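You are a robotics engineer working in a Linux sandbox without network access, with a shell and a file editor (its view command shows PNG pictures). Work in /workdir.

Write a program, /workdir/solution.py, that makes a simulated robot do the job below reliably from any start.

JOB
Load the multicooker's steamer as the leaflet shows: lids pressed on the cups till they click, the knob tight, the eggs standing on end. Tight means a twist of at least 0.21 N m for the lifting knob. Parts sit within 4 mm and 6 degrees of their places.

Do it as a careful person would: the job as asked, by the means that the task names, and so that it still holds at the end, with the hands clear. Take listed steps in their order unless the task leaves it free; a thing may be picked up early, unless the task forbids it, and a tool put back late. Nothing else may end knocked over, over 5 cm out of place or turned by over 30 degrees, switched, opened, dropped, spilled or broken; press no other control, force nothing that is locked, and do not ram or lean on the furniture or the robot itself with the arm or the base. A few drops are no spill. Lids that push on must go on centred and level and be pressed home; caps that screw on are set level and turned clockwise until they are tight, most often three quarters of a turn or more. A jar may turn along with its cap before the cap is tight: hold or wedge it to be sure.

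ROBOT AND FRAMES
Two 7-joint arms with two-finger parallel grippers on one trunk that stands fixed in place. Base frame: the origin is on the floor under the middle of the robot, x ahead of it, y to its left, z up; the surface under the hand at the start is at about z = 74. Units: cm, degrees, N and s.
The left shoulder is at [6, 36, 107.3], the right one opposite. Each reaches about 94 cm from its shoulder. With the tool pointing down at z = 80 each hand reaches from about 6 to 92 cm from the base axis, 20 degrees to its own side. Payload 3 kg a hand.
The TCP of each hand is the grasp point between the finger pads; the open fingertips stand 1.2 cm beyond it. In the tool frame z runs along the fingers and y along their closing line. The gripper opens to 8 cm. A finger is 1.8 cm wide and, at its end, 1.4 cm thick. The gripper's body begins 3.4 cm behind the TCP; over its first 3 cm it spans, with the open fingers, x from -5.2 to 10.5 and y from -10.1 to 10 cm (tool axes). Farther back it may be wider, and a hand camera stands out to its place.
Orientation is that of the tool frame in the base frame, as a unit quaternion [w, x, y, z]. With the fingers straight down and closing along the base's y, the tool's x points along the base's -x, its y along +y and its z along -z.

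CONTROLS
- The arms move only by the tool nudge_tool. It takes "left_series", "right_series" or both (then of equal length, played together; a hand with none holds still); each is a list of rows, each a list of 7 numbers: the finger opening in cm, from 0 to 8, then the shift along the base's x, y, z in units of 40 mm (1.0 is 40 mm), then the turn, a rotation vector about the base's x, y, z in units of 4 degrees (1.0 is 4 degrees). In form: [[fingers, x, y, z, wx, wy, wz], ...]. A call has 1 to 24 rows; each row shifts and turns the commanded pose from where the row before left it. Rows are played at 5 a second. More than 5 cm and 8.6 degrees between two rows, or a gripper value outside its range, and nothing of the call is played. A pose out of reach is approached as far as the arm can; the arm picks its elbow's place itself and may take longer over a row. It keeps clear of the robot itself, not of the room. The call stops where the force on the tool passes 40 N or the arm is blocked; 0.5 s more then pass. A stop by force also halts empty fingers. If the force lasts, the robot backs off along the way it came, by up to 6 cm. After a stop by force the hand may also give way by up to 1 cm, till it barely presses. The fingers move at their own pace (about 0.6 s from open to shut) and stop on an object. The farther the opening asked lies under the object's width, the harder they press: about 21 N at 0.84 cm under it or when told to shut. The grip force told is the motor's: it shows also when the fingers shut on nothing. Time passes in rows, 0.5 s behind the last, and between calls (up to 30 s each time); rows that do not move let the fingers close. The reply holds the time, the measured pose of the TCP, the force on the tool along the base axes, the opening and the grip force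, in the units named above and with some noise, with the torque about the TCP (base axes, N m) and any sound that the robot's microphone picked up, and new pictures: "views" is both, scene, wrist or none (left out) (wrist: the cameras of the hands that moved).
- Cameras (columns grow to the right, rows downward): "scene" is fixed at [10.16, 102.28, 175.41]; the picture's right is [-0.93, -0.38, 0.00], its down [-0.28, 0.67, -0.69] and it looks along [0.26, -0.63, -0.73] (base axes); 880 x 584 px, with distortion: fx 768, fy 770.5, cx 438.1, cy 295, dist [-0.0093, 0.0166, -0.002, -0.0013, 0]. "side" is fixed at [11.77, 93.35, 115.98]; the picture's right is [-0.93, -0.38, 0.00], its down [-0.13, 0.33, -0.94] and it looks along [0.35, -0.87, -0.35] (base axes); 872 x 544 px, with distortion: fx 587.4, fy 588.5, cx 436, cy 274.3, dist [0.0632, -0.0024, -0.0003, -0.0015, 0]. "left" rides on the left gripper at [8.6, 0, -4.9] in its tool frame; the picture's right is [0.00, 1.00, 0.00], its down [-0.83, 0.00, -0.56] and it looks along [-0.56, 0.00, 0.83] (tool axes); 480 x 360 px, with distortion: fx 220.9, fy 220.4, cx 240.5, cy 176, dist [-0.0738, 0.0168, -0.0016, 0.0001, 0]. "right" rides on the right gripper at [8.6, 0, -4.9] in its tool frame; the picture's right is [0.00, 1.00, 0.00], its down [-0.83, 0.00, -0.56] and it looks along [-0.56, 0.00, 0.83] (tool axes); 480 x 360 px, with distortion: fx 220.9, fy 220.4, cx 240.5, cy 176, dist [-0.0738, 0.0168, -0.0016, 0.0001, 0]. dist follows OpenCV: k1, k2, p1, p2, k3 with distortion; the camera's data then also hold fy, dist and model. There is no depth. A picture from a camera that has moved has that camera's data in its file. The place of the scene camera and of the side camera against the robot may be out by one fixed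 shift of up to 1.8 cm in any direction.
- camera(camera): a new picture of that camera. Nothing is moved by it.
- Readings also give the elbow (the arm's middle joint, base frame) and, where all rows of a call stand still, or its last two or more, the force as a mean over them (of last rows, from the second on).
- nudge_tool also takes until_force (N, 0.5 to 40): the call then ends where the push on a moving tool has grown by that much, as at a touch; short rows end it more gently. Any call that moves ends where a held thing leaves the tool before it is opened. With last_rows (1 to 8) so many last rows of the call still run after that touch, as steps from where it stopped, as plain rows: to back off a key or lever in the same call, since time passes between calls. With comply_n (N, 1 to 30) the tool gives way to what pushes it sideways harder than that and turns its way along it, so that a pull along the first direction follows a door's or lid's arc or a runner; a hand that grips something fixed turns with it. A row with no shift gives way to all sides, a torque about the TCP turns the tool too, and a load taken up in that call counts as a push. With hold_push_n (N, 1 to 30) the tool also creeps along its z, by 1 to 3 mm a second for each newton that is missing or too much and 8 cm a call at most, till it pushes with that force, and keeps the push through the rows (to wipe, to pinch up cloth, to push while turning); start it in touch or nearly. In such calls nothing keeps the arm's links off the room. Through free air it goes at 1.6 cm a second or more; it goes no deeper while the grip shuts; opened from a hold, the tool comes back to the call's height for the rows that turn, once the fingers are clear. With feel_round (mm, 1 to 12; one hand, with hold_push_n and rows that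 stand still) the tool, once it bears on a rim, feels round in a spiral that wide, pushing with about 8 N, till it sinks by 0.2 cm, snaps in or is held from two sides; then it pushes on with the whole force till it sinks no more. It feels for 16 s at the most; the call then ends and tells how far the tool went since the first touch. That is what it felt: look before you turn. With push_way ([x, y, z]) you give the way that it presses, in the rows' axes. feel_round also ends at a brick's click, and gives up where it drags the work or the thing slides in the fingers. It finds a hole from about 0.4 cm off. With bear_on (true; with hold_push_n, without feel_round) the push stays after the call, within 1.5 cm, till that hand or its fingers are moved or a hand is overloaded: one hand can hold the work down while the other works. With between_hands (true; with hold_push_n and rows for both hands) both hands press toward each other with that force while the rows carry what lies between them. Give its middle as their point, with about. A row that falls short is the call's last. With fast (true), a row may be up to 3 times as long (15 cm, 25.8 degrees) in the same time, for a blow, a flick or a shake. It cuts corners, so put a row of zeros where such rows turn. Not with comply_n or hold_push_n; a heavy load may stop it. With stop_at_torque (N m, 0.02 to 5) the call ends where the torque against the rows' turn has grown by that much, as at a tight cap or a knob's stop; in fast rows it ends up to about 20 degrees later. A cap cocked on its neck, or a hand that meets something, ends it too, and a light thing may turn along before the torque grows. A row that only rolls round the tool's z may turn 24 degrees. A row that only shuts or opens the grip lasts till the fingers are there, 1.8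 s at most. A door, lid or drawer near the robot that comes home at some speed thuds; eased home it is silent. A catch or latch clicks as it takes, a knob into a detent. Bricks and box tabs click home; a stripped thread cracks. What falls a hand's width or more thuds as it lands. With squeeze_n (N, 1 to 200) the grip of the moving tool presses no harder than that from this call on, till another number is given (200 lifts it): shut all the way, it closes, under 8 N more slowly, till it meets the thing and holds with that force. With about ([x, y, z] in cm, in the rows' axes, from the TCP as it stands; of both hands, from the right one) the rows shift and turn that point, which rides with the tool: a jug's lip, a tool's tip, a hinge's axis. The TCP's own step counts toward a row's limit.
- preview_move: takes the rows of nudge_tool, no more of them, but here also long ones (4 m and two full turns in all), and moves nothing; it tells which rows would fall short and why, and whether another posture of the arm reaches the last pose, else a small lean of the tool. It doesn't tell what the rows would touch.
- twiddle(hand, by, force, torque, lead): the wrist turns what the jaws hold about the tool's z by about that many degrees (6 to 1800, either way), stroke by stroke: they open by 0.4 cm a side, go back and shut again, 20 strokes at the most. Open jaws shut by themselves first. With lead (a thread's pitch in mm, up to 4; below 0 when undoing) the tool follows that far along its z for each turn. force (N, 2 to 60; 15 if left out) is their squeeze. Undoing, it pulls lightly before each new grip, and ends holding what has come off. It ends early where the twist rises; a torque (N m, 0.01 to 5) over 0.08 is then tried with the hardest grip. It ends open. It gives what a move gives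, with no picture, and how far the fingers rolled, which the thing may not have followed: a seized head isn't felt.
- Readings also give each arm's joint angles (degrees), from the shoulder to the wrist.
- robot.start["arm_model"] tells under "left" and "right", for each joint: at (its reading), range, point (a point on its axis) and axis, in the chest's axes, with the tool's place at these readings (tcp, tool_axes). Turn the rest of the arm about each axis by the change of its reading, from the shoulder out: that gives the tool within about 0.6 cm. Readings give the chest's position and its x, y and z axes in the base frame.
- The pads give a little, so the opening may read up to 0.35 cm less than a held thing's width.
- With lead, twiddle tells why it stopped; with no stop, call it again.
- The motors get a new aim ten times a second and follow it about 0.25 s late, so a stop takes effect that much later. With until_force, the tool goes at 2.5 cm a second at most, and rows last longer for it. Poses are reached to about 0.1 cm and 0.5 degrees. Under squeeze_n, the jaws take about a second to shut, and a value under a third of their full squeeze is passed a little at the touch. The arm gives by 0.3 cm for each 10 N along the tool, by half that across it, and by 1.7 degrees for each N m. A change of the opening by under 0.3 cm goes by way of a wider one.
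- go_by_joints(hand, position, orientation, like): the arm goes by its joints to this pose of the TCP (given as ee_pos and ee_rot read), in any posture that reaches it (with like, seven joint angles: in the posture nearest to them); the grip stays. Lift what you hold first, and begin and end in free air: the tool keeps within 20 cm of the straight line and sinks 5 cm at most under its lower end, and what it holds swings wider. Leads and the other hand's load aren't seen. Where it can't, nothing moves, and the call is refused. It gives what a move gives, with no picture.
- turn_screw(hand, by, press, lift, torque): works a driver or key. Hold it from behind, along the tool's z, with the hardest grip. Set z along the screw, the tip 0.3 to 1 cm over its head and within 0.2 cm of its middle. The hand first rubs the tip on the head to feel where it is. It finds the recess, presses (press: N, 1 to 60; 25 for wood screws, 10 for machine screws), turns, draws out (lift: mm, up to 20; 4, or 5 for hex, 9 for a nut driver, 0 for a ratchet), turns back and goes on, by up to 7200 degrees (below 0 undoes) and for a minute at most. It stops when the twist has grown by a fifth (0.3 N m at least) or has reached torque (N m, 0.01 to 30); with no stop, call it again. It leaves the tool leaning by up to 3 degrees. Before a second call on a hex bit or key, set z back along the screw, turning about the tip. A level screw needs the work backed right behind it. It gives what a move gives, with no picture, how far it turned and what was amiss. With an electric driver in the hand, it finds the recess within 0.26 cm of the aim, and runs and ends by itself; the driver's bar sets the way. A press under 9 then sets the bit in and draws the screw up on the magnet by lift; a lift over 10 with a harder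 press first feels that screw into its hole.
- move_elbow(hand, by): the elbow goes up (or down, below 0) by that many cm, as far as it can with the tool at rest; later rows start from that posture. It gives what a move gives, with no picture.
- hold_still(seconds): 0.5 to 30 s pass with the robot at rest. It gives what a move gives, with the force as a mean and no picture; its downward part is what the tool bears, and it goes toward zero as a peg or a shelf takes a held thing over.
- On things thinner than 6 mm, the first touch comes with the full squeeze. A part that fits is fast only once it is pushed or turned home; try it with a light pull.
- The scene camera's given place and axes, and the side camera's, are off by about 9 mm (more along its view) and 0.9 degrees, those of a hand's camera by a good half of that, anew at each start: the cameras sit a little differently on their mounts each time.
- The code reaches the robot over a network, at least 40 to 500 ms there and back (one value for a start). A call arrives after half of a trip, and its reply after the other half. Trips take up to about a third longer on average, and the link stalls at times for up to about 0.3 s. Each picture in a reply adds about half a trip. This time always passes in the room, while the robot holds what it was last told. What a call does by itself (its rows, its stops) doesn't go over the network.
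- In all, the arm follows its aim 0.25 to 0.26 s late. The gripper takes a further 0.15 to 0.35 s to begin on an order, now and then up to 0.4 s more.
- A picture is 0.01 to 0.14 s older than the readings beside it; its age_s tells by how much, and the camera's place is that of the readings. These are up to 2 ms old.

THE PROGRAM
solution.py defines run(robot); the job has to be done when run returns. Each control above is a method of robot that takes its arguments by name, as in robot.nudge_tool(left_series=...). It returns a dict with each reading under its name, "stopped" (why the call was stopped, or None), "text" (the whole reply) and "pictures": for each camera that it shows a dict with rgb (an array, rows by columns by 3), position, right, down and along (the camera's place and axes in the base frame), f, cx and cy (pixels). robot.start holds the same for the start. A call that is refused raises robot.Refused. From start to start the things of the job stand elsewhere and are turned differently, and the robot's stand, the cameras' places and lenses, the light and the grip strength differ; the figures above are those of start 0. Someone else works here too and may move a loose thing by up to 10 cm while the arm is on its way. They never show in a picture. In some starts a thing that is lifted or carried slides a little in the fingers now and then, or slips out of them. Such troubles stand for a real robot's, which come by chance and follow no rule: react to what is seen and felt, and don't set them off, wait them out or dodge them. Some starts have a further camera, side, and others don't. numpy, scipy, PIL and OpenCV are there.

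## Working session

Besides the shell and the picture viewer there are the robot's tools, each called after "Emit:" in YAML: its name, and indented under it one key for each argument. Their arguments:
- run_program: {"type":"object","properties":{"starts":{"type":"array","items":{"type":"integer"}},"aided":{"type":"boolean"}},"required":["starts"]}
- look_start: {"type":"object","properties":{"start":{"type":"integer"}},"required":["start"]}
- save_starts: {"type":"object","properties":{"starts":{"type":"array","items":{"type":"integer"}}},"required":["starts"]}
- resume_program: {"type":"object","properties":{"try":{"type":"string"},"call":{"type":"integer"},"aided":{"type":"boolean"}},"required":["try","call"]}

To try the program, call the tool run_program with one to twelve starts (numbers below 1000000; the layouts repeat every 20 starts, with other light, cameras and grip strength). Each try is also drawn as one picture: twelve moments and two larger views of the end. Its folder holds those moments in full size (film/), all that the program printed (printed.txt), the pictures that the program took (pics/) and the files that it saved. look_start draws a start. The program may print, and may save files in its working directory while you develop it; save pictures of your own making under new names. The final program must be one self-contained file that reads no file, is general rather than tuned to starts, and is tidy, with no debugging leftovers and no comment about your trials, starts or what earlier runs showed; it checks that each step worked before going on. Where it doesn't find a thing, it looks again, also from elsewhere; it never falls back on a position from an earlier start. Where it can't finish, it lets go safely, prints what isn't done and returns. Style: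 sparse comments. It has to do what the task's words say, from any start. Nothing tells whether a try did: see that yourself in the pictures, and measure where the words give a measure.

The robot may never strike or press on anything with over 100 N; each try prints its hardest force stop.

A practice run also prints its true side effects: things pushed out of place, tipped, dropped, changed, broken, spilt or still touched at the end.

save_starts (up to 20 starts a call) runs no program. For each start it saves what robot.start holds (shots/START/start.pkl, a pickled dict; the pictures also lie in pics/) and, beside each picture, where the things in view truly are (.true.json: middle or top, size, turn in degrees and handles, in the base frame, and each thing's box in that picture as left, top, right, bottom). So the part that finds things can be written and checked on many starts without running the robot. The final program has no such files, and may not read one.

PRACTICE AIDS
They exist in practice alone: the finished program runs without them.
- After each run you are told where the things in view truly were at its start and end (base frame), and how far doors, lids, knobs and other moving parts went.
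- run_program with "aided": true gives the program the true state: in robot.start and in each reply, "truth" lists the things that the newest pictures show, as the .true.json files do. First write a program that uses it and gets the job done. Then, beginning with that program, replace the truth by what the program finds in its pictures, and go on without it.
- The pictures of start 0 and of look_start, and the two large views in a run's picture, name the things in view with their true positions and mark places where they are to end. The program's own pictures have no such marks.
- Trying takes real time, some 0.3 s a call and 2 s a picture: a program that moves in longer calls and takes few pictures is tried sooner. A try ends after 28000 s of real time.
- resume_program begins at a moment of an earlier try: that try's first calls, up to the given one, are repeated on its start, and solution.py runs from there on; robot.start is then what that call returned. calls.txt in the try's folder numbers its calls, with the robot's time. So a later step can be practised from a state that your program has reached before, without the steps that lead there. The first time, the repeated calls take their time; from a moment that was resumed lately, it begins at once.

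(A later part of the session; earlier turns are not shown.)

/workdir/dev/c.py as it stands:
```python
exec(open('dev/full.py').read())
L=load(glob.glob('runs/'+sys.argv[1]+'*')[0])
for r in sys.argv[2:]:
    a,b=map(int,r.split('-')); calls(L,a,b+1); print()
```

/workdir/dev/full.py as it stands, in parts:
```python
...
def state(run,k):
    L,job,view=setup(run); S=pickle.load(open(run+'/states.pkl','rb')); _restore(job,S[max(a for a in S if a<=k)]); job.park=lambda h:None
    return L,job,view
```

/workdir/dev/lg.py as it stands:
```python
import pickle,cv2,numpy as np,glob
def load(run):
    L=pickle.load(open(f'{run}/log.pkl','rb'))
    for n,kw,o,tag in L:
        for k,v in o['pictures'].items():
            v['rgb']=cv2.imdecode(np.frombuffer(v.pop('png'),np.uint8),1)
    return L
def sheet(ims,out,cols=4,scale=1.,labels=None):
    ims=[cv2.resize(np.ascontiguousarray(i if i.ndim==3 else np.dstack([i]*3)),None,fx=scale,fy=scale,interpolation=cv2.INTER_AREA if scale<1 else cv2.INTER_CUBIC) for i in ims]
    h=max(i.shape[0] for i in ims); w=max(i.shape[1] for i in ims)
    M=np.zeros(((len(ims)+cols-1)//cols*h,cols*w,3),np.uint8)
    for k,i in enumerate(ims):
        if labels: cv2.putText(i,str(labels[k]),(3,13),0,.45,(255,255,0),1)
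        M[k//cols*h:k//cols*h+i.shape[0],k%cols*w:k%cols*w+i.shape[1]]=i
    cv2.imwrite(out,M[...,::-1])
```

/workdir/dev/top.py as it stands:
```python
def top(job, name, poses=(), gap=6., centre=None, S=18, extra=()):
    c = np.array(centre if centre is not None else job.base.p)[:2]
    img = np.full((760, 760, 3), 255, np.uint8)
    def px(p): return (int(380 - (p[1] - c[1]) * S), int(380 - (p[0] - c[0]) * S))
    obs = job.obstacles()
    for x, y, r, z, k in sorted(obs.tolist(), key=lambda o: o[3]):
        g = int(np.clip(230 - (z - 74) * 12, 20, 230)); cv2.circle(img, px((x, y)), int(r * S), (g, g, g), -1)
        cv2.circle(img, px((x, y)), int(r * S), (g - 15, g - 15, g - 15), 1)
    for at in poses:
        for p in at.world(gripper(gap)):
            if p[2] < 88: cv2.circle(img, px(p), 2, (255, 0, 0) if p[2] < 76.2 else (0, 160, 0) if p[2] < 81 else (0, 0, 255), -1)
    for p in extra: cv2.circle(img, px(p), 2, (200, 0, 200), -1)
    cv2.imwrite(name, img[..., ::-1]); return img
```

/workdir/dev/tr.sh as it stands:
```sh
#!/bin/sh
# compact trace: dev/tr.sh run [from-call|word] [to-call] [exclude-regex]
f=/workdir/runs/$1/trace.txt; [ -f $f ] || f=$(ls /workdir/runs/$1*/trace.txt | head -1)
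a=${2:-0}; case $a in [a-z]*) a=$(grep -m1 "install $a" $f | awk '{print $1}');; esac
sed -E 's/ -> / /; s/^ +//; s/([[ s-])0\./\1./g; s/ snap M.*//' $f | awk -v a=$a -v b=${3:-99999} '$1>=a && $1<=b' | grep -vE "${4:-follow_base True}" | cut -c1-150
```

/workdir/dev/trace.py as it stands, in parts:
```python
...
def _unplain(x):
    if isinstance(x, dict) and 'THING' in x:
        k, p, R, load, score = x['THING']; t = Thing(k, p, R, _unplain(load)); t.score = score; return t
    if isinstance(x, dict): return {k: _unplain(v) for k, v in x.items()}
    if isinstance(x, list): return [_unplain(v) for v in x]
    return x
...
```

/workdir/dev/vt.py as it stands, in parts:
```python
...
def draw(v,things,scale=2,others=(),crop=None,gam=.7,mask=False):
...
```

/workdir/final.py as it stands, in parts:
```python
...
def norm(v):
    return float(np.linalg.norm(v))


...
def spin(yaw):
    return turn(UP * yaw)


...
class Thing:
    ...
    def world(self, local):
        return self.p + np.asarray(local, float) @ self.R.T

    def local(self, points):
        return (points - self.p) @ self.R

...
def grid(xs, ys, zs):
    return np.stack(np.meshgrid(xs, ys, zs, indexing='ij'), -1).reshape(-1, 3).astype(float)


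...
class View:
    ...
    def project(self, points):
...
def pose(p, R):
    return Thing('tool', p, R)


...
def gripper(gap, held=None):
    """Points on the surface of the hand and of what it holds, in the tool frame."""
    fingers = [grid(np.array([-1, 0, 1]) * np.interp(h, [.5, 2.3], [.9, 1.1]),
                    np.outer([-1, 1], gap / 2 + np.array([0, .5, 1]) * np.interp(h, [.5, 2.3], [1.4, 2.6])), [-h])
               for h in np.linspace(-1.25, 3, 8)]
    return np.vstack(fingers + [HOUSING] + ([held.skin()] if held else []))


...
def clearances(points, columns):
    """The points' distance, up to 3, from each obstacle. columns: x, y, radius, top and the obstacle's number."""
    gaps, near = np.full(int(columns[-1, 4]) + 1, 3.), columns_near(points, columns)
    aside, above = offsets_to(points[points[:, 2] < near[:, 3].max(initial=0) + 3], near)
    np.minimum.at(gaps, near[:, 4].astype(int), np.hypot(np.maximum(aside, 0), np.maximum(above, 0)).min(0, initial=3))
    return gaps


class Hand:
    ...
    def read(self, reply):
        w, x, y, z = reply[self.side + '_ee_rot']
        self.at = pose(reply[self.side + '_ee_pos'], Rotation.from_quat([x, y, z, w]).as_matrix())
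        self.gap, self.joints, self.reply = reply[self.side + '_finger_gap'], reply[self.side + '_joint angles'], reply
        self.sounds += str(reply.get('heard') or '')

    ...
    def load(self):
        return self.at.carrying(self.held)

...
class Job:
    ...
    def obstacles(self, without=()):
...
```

View /workdir/view/a.png

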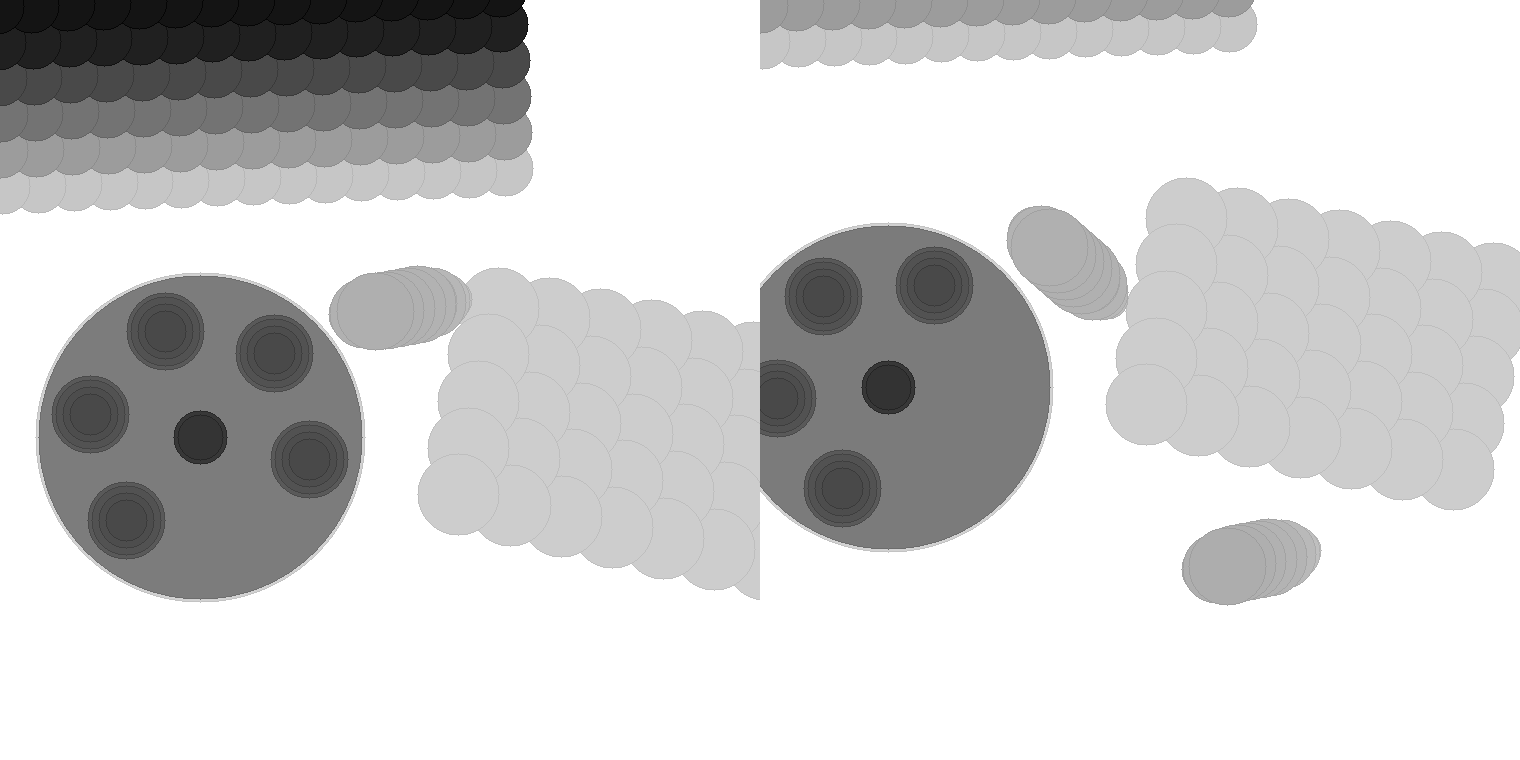

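```bash
cd /workdir; cat > dev/t1.py <<'EOF'
exec(open('dev/full.py').read())
CELLS=grid([-6.8,0,6.8],[-3.4,3.4],[0])
for r in sorted(glob.glob('runs/02[46]_*')):
    S=pickle.load(open(r+'/states.pkl','rb')); J,H=_unplain(S[min(S)])
    t=J['tray']; E=np.array([e.p for e in J['loose'] if e.kind=='egg' and e.p[2]>J['table']+.3])
    q=t.local(E); c=CELLS[np.linalg.norm(q[:,None,:2]-CELLS[None,:,:2],axis=2).argmin(1)]
    f=least_squares(lambda x:(c@spin(x[2]).T+[x[0],x[1],0]-q)[:,:2].ravel(),np.zeros(3))
    print(r,len(E),f.x,np.abs(f.fun).max().round(2))
EOF
python3 dev/t1.py; dev/tr.sh 026_start61 egg | grep -v "^[0-9]* examine" | sed -n 20,64p
```

```text
runs/024_start40 6 [0.39 0.09 2.22] 0.02
runs/024_start41 6 [-0.19 -0.23  0.26] 0.02
runs/024_start42 6 [ 0.04 -0.32  0.51] 0.02
runs/024_start43 6 [-0.   -0.38  0.32] 0.03
runs/024_start44 5 [-0.23 -0.5  -0.95] 0.01
runs/024_start45 5 [-0.41  0.06  1.79] 0.03
runs/024_start46 5 [-0.   -0.31 -0.07] 0.01
runs/024_start47 6 [ 0.28 -0.08  2.01] 0.02
runs/024_start48 5 [-0.06  0.06 -2.14] 0.02
runs/024_start49 5 [-0.4  -0.1  -1.84] 0.02
runs/024_start51 5 [-0.01 -0.26  0.4 ] 0.02
runs/024_start53 6 [ 0.06 -0.01 -0.11] 0.18
runs/026_start60 6 [0.47 0.06 1.85] 0.09
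runs/026_start61 6 [-0.1  -0.24  0.39] 0.02
runs/026_start63 6 [-0.02 -0.27  0.47] 0.02
runs/026_start65 5 [-0.34  0.06  1.9 ] 0.03
runs/026_start69 5 [-0.4  -0.1  -1.52] 0.02
runs/026_start70 5 [ 0.16 -0.36 -1.46] 0.02
runs/026_start72 5 [ 0.29 -0.77 -4.24] 0.02
runs/026_start74 6 [ 0.12  0.   -1.74] 0.01
437 seat True off[-.05 -.01 .05]  M0.05
447 install egg 1361s
448 route Plan(3.9 left egg grasp<51 -14 78 y-60 p0> release<57 6 85 y-54 p0>) cpu5
451 spot egg[50.94 -14.50 74.71] s.83 ERR[.04 .00 .05] T0
455 pick egg[.04 -.02 3.48] t179.5 gap 4.32
457 FORCED DROP egg[54.18 -3.45 79.12] t0.1 gap 3.05 heard 
460 search egg, [57.41  6.25 88.14]
466 locate egg x2 egg[72.19 -.80 76.11] t83.1 s.60 cpu18
472 unwind left
476 locate egg x1 egg[56.54 -3.20 76.18] t88.6 s.74 ERR[.00 .04 .05] T91 cpu12
481 route Plan(3.7 left egg grasp<58 -16 78 y-100 p0> release<57 6 85 y-54 p0>) cpu6
484 spot egg[57.57 -15.86 74.71] s.81 ERR[.07 .04 .05] T0
491 pick egg[-.00 -.00 3.43] t179.7 gap 4.33
494 check_grip egg[-.03 .01 3.42] t179.7 ERR[.02 .04 .00] T0
498 seat True off[.01 -.01 -.05]  M-.02
509 install egg 1538s
512 unwind left
513 route Plan(4.5 right egg grasp<50 -21 78 y20 p-8> release<46 12 85 y6 p-8>) cpu4
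515 spot egg[49.54 -21.11 74.71] s.81 ERR[-.06 -.01 .05] T0
520 pick egg[.49 .00 3.33] t171.5 gap 4.32
521 FORCED DROP egg[42.34 -11.89 76.49] gap 3.01 heard 
524 search egg, [38.65  6.53 79.48]
530 locate egg x0  cpu15
533 locate egg x2 egg[58.13 27.73 74.04] s.59 cpu38
540 locate egg x1 egg[42.52 -13.93 75.51] t75.8 s.67 ERR[-.05 -.03 .11] T76 cpu3
542 unwind right
543 route Plan(4.5 right egg grasp<56 -22 78 y20 p-8> release<46 12 85 y6 p-8>)
545 spot egg[56.19 -22.49 74.71] s.64 ERR[-.01 .01 .05] T0
553 pick egg[.46 -.01 3.29] t171.8 gap 4.31
557 check_grip egg[.47 .01 3.30] t171.8 ERR[.03 .04 .07] T0
560 seat True off[.01 -.05 -.00]  M-.01
572 install egg 1734s
573 route Plan(13.0 right egg grasp<42 -11 76 y102 p51> release<52 3 85 y46 p-25>)
585 locate egg x1 egg[42.57 -13.86 75.43] t74.6 s.76 ERR[-.05 .01 .08] T76 cpu5
585 spot egg[42.57 -13.86 75.43] t74.6 s.76 ERR[-.05 .01 .08] T76 cpu5
590 pick RAISED Mishap('the fingers met something over the egg')
593 route Plan(11.8 right egg grasp<42 -11 76 y103 p50> release<52 3 85 y46 p-25>)
599 unwind right
606 locate egg x1 egg[42.57 -13.90 75.55] t76.1 s.79 ERR[-.05 -.01 .13] T76 cpu6
606 spot egg[42.57 -13.90 75.55] t76.1 s.79 ERR[-.05 -.01 .13] T76 cpu6
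610 pick RAISED Mishap('the fingers met something over the egg')
613 route Plan(13.1 right egg grasp<42 -11 76 y103 p51> release<52 3 85 y46 p-25>)
619 unwind right
626 locate egg x1 egg[42.55 -13.90 75.44] t75.2 s.76 ERR[-.05 -.02 .07] T76 cpu4
626 spot egg[42.55 -13.90 75.44] t75.2 s.76 ERR[-.05 -.02 .07] T76 cpu4
```

```bash
cd /workdir; python3 dev/c.py 026_start61 586-591 607-611; cat > dev/t1.py <<'EOF'
exec(open('dev/full.py').read()); exec(open('dev/top.py').read())
L,job,view=state('runs/026_start61',573)
o=L[590][2]; w,x,y,z=o['right_ee_rot']; at=pose(o['right_ee_pos'],Rotation.from_quat([x,y,z,w]).as_matrix())
print(at.p,at.R)
P=at.world(gripper(6.05)); print('lowest',P[np.argsort(P[:,2])[:6]]); q=job.tray.local(P); m=(q[:,2]<2.6); print(q[m][np.argsort(np.abs(q[m][:,1]))[:10]])
print(clearances(P,job.obstacles()))
ks=[k for k in range(574,591) if 'right' in L[k][2].get('pictures',{})]
ims=[]
for k in ks[-2:]:
    v=view(k); im=v.reply['pictures']['right']['rgb'].copy()
    im=cv2.resize(im,None,fx=1.6,fy=1.6)
    for zz in (0,2):
        c=job.tray.world([[10.2,6.8,zz],[-10.2,6.8,zz],[-10.2,-6.8,zz],[10.2,-6.8,zz],[10.2,6.8,zz]])
        pts=np.vstack([np.linspace(a,b,30) for a,b in zip(c,c[1:])])
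        for u in v.project(pts)*1.6: cv2.circle(im,(int(u[0]),int(u[1])),1,(255,0,0) if zz else (0,0,255),-1)
    ims.append(im)
cv2.imwrite('view/a.png',np.hstack(ims)[...,::-1])
EOF
python3 dev/t1.py
```

```text
586 1772s nudge r 4 g6.0 [-0.08  0.02 -3.27] {'until_force': 8} -> [ 41.59 -10.62  80.19] y103.1 gap 6.09 F [ 0.8  0.4 -1.2]  
587 1774s nudge r 3 g6.0 [ 0.22 -0.05  0.14] {'until_force': 8} -> [ 41.92 -10.68  80.38] y103.0 gap 6.09 F [-0.2 -0.5 -0.8]  
588 1776s nudge r 11 g6.0 [-0.09  0.02 -4.05] {'until_force': 5} -> [ 41.93 -10.69  78.18] y103.0 gap 6.09 F [ 0.9 -0.6 -0.2] stopped in row 8 (right hand): the force on the tool changed 
589 1777s nudge r 13 g6.0 [-0.1   0.03 -1.85] {'until_force': 5} -> [ 41.91 -10.72  77.95] y103.1 gap 6.09 F [-1.2 -0.2  1.9] stopped in row 4 (right hand): the force on the tool changed 
590 1778s nudge r 12 g6.0 [-0.08  0.06 -1.62] {'until_force': 5} -> [ 41.88 -10.7   77.93] y103.2 gap 6.09 F [-1.8 -1.8  1.8] stopped in row 2 (right hand): the force on the tool changed 
591 1779s nudge r 2 g6.0 [0. 0. 0.] {'squeeze_n': 200} -> [ 41.84 -10.78  77.95] y103.1 gap 6.09 F [-1.03 -1.54  1.42]  

607 1829s nudge r 4 g6.0 [ 0.09 -0.01 -3.  ] {'until_force': 8} -> [ 41.73 -10.72  80.27] y103.2 gap 5.99 F [-1.3  0.4  0.6]  
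608 1831s nudge r 10 g6.0 [ 0.1   0.04 -3.91] {'until_force': 5} -> [ 41.86 -10.64  78.65] y103.1 gap 5.99 F [ 0.9 -0.2  0.4] stopped in row 6 (right hand): the force on the tool changed 
609 1832s nudge r 16 g6.0 [-0.03 -0.04 -2.29] {'until_force': 5} -> [ 41.87 -10.67  78.5 ] y103.1 gap 5.99 F [ 0.1 -1.2  1.7] stopped in row 4 (right hand): the force on the tool changed 
610 1834s nudge r 15 g6.0 [-0.04 -0.01 -2.14] {'until_force': 5} -> [ 41.92 -10.63  78.39] y103.1 gap 5.99 F [-1.5 -1.1  1.7] stopped in row 3 (right hand): the force on the tool changed 
611 1834s nudge r 2 g6.0 [0. 0. 0.] {'squeeze_n': 200} -> [ 41.94 -10.66  78.48] y103.3 gap 5.99 F [-1.88 -1.74  2.44]  

[ 41.88 -10.7   77.93] [[ 0.14 -0.97  0.18]
 [-0.64 -0.23 -0.73]
 [ 0.76 -0.01 -0.66]]
lowest [[ 37.67 -12.05  76.37]
 [ 38.35 -11.89  76.38]
 [ 39.04 -11.73  76.39]
 [ 44.93 -10.35  76.47]
 [ 45.61 -10.19  76.48]
 [ 46.29 -10.03  76.49]]
[[ 3.26  8.58  2.45]
 [ 2.96  9.21  2.44]
 [ 2.66  9.84  2.44]
 [ 0.09 15.32  2.35]
 [-0.21 15.95  2.35]
 [-0.51 16.58  2.34]]
[3.   0.48 3.   3.   3.   3.   3.   3.   3.   3.   3.   3.   1.47 3.   3.   3.   3.   3.   3.   1.09 3.  ]
```

View /workdir/view/a.png

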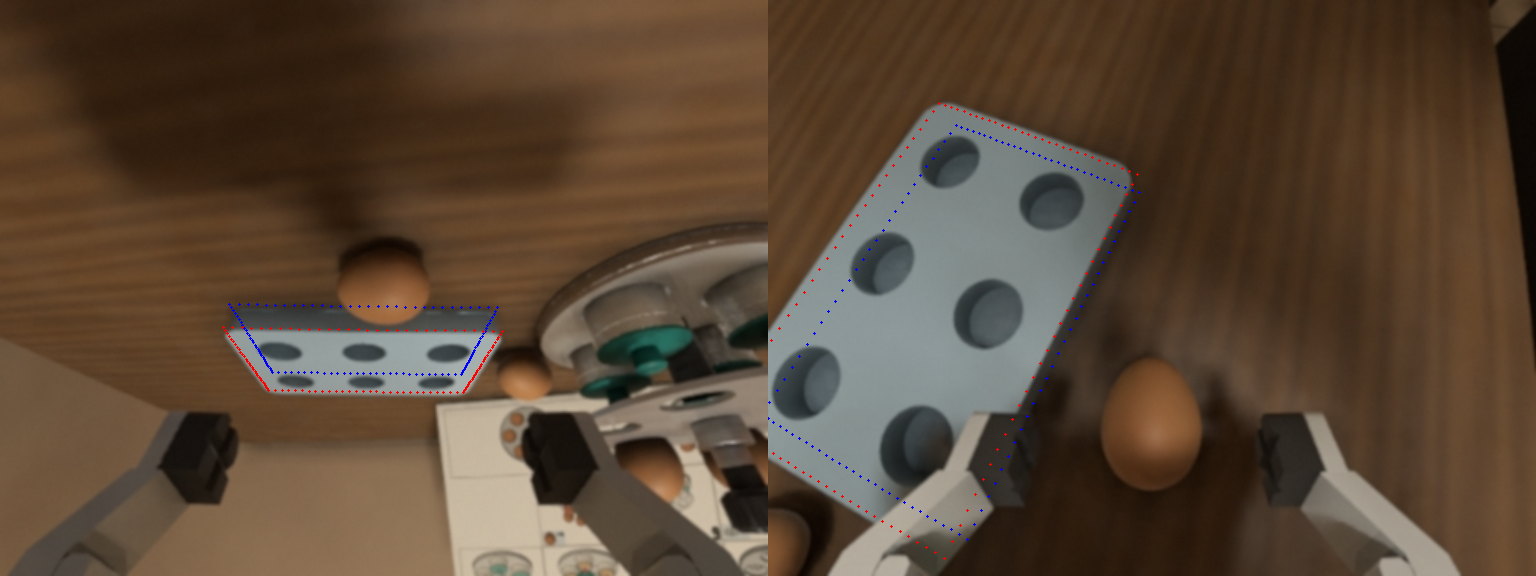

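```bash
cd /workdir; dev/tr.sh 026_start65 knob | grep -v "^[0-9]* examine" | head -50; python3 dev/moved.py 2>/dev/null | tail -5; cat dev/vt.py | sed -n 1,80p
```

```text
230 follow_base False s.54 ERR[-.03 .02 .01] T0 y-.2
230 install knob 618s
233 route Plan(8.8 right knob grasp<27 -36 78 y0 p30> release<33 -12 78 y50 p30>) cpu3
235 spot knob[27.44 -35.85 74.01] s.57
239 pick knob[-1.81 -.01 3.20] t150.1 gap 3.07
239 set_down right, knob[33.44 -11.66 74.01]
242 check_grip knob[-1.80 -.02 3.20] t150.1
245 seat True off[.03 .01 .02]  M-.02
248 route Plan(0.1 right knob grasp<33 -12 78 y50 p0> release<48 5 88 y49 p0>)
250 spot knob[33.43 -11.62 74.01] s.49
254 pick knob[.08 .01 3.67] t179.8 gap 3.08
256 FORCED DROP knob[39.55 -4.98 78.31] gap .01 heard 
258 search knob, [40.56 -3.93 81.71]
264 locate knob x1 knob[41.10 -14.27 74.01] s.50 cpu49
270 locate knob x0  cpu7
273 locate knob x2 knob[21.26 -29.35 74.94] t73.3 s.48 cpu120
275 unwind right
286 locate knob x0  cpu7
292 locate knob x0  cpu4
292 locate knob x2 knob[63.27 69.87 74.80] t69.2 s.44 cpu247
302 locate knob x0  cpu5
310 locate knob x0  cpu5
316 locate knob x0  cpu6
316 locate knob x3 knob[17.20 24.41 75.76] t97.9 s.42 cpu318
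319 unwind left
327 locate knob x0  cpu4
333 locate knob x0  cpu5
339 locate knob x0  cpu5
339 search knob, [48.47  4.72 74.01]
343 unwind right
349 locate knob x1 knob[43.80 4.29 76.00] t100.1 s.42 cpu90
355 locate knob x1 knob[46.14 6.36 77.21] t91.6 s.46 cpu25
355 route None cpu6
364 locate knob x0  cpu18
364 locate knob x0 
364 search knob, [46.14  4.16 77.14]
368 unwind right
370 unwind right
377 locate knob x0  cpu82
380 locate knob x2 knob[41.09 -14.35 74.01] s.47 cpu131
387 locate knob x1 knob[50.75 2.99 77.05] t86.9 s.42 cpu22
387 spot RAISED Mishap('the knob was not where it had been')
389 route None cpu6
396 locate knob x0  cpu12
396 locate knob x0 
396 search knob, [48.64  2.39 77.17]
400 unwind right
402 unwind right
409 locate knob x1 knob[50.68 -4.91 76.47] t71.1 s.46 cpu83
415 locate knob x0  cpu18
026_start70 168 cup lid [ 42.8 -12.8  75.1] -> [ 40.4 -17.6  75.1] hand dist 6 spot
026_start72 81 pudding cup [61.7 43.3 76.1] -> [60.3 40.1 76.1] hand dist 5 spot
026_start72 136 cup lid [62.7 -2.  75.1] -> [63.5  6.6 75.1] hand dist 9 spot
026_start74 310 egg rack [44.8 39.9 75. ] -> [45.2 37.9 75. ] hand dist 13 locate
026_start74 422 egg rack [44.6 39.9 75. ] -> [43.8 48.4 75. ] hand dist 9 locate
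import sys,time; sys.path.insert(0,'dev')
from lg import *
exec(''.join(open(f).read() for f in sorted(glob.glob('src/[ab]_*.py'))))
def survey(run):
    L=load(run); M={h:np.zeros(6) for h in('left','right')}
    V=[View(o,h,M[h],np.float32([4.48,.28,-.31])) for h in M for n,kw,o,t in L[1:5]]
    T={}
    for n,kw,o,t in L:
        for th in o.get('truth',[]): T[th['name'],tuple(th['centre'])]=th
    return V,list(T.values())
KIND={'steamer base':'base','pudding cup':'cup','spacer sleeve':'sleeve','egg rack':'rack','brown egg':'egg','cup lid':'lid'}
def true_things(T):
    out=[]
    for t in T:
        k=KIND.get(t['name'])
        if k:
            a=Thing(k,[0,0,0],spin(t['yaw'])@turn([0,t['tilt'],0])); out.append(a.moved(np.array(t['centre'])-a.middle))
    return out
def draw(v,things,scale=2,others=(),crop=None,gam=.7,mask=False):
    im=(255*(v.rgb/255)**gam)
    if mask: im=im*(.6+.4*v.clear[...,None])+(1-v.clear[...,None])*[60,0,0]
    im=cv2.resize(im.clip(0,255).astype(np.uint8),None,fx=scale,fy=scale,interpolation=cv2.INTER_CUBIC)
    for t in things:
        P,uv,n=v.contour(t,[o for o in others if o is not t])
        for u in uv:
            if abs(u).max()<2000: cv2.circle(im,tuple(int(round(a*16)) for a in (u+.5)*scale-.5),8,(0,255,0),-1,cv2.LINE_8,4)
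    if crop is not None:
        c=(v.project(np.array(crop[0],float))*scale).astype(int); w=crop[1]
        im=np.pad(im,((w,w),(w,w),(0,0))); c=np.clip(c,0,[480*scale,360*scale]).astype(int); im=im[c[1]:c[1]+2*w,c[0]:c[0]+2*w]
    return im
RUNS=sorted(glob.glob('runs/01[34]_*'))
```

```bash
cd /workdir; cat > dev/t1.py <<'EOF'
exec(open('dev/full.py').read())
L,job,view=state('runs/026_start65',258)
ks=[k for k in range(258,280) if L[k][2].get('pictures')]
print(ks)
ims=[]
for k in ks[:6]:
    v=view(k); ims.append(draw(v,[Thing('knob',[41.1,-14.27,74.01])],scale=1.1 if 0 else 1,gam=.8))
ims=[cv2.resize(i,None,fx=1.15,fy=1.15) for i in ims]
cv2.imwrite('view/a.png',np.vstack([np.hstack(ims[:3]),np.hstack(ims[3:6])])[...,::-1])
EOF
python3 dev/t1.py
```

```text
[261, 264, 267, 270, 273]Traceback (most recent call last):
  File "/workdir/dev/t1.py", line 9, in <module>
    cv2.imwrite('view/a.png',np.vstack([np.hstack(ims[:3]),np.hstack(ims[3:6])])[...,::-1])
                             ~~~~~~~~~^^^^^^^^^^^^^^^^^^^^^^^^^^^^^^^^^^^^^^^^^^
    return _nx.concatenate(arrs, 0, dtype=dtype, casting=casting)
           ~~~~~~~~~~~~~~~^^^^^^^^^^^^^^^^^^^^^^^^^^^^^^^^^^^^^^^
ValueError: all the input array dimensions except for the concatenation axis must match exactly, but along dimension 1, the array at index 0 has size 1656 and the array at index 1 has size 1104
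```

View /workdir/view/a.png

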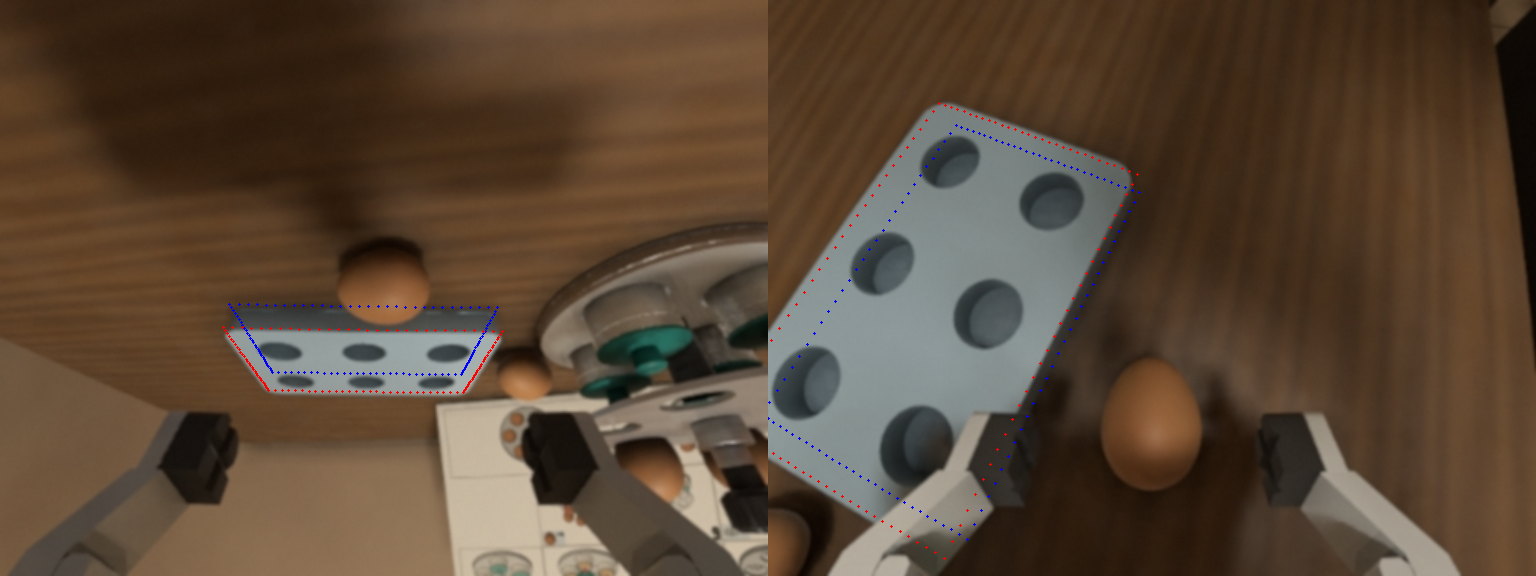

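```bash
cd /workdir; cat > dev/t1.py <<'EOF'
exec(open('dev/full.py').read())
L,job,view=state('runs/026_start65',258)
ims=[draw(view(k),[],scale=1,gam=.8) for k in (261,264,267,270)]
ims=[cv2.resize(i,None,fx=1.6,fy=1.6,interpolation=cv2.INTER_CUBIC) for i in ims]
cv2.imwrite('view/a.png',np.vstack([np.hstack(ims[:2]),np.hstack(ims[2:])])[...,::-1])
EOF
python3 dev/t1.py
```

```text
(no output)
```

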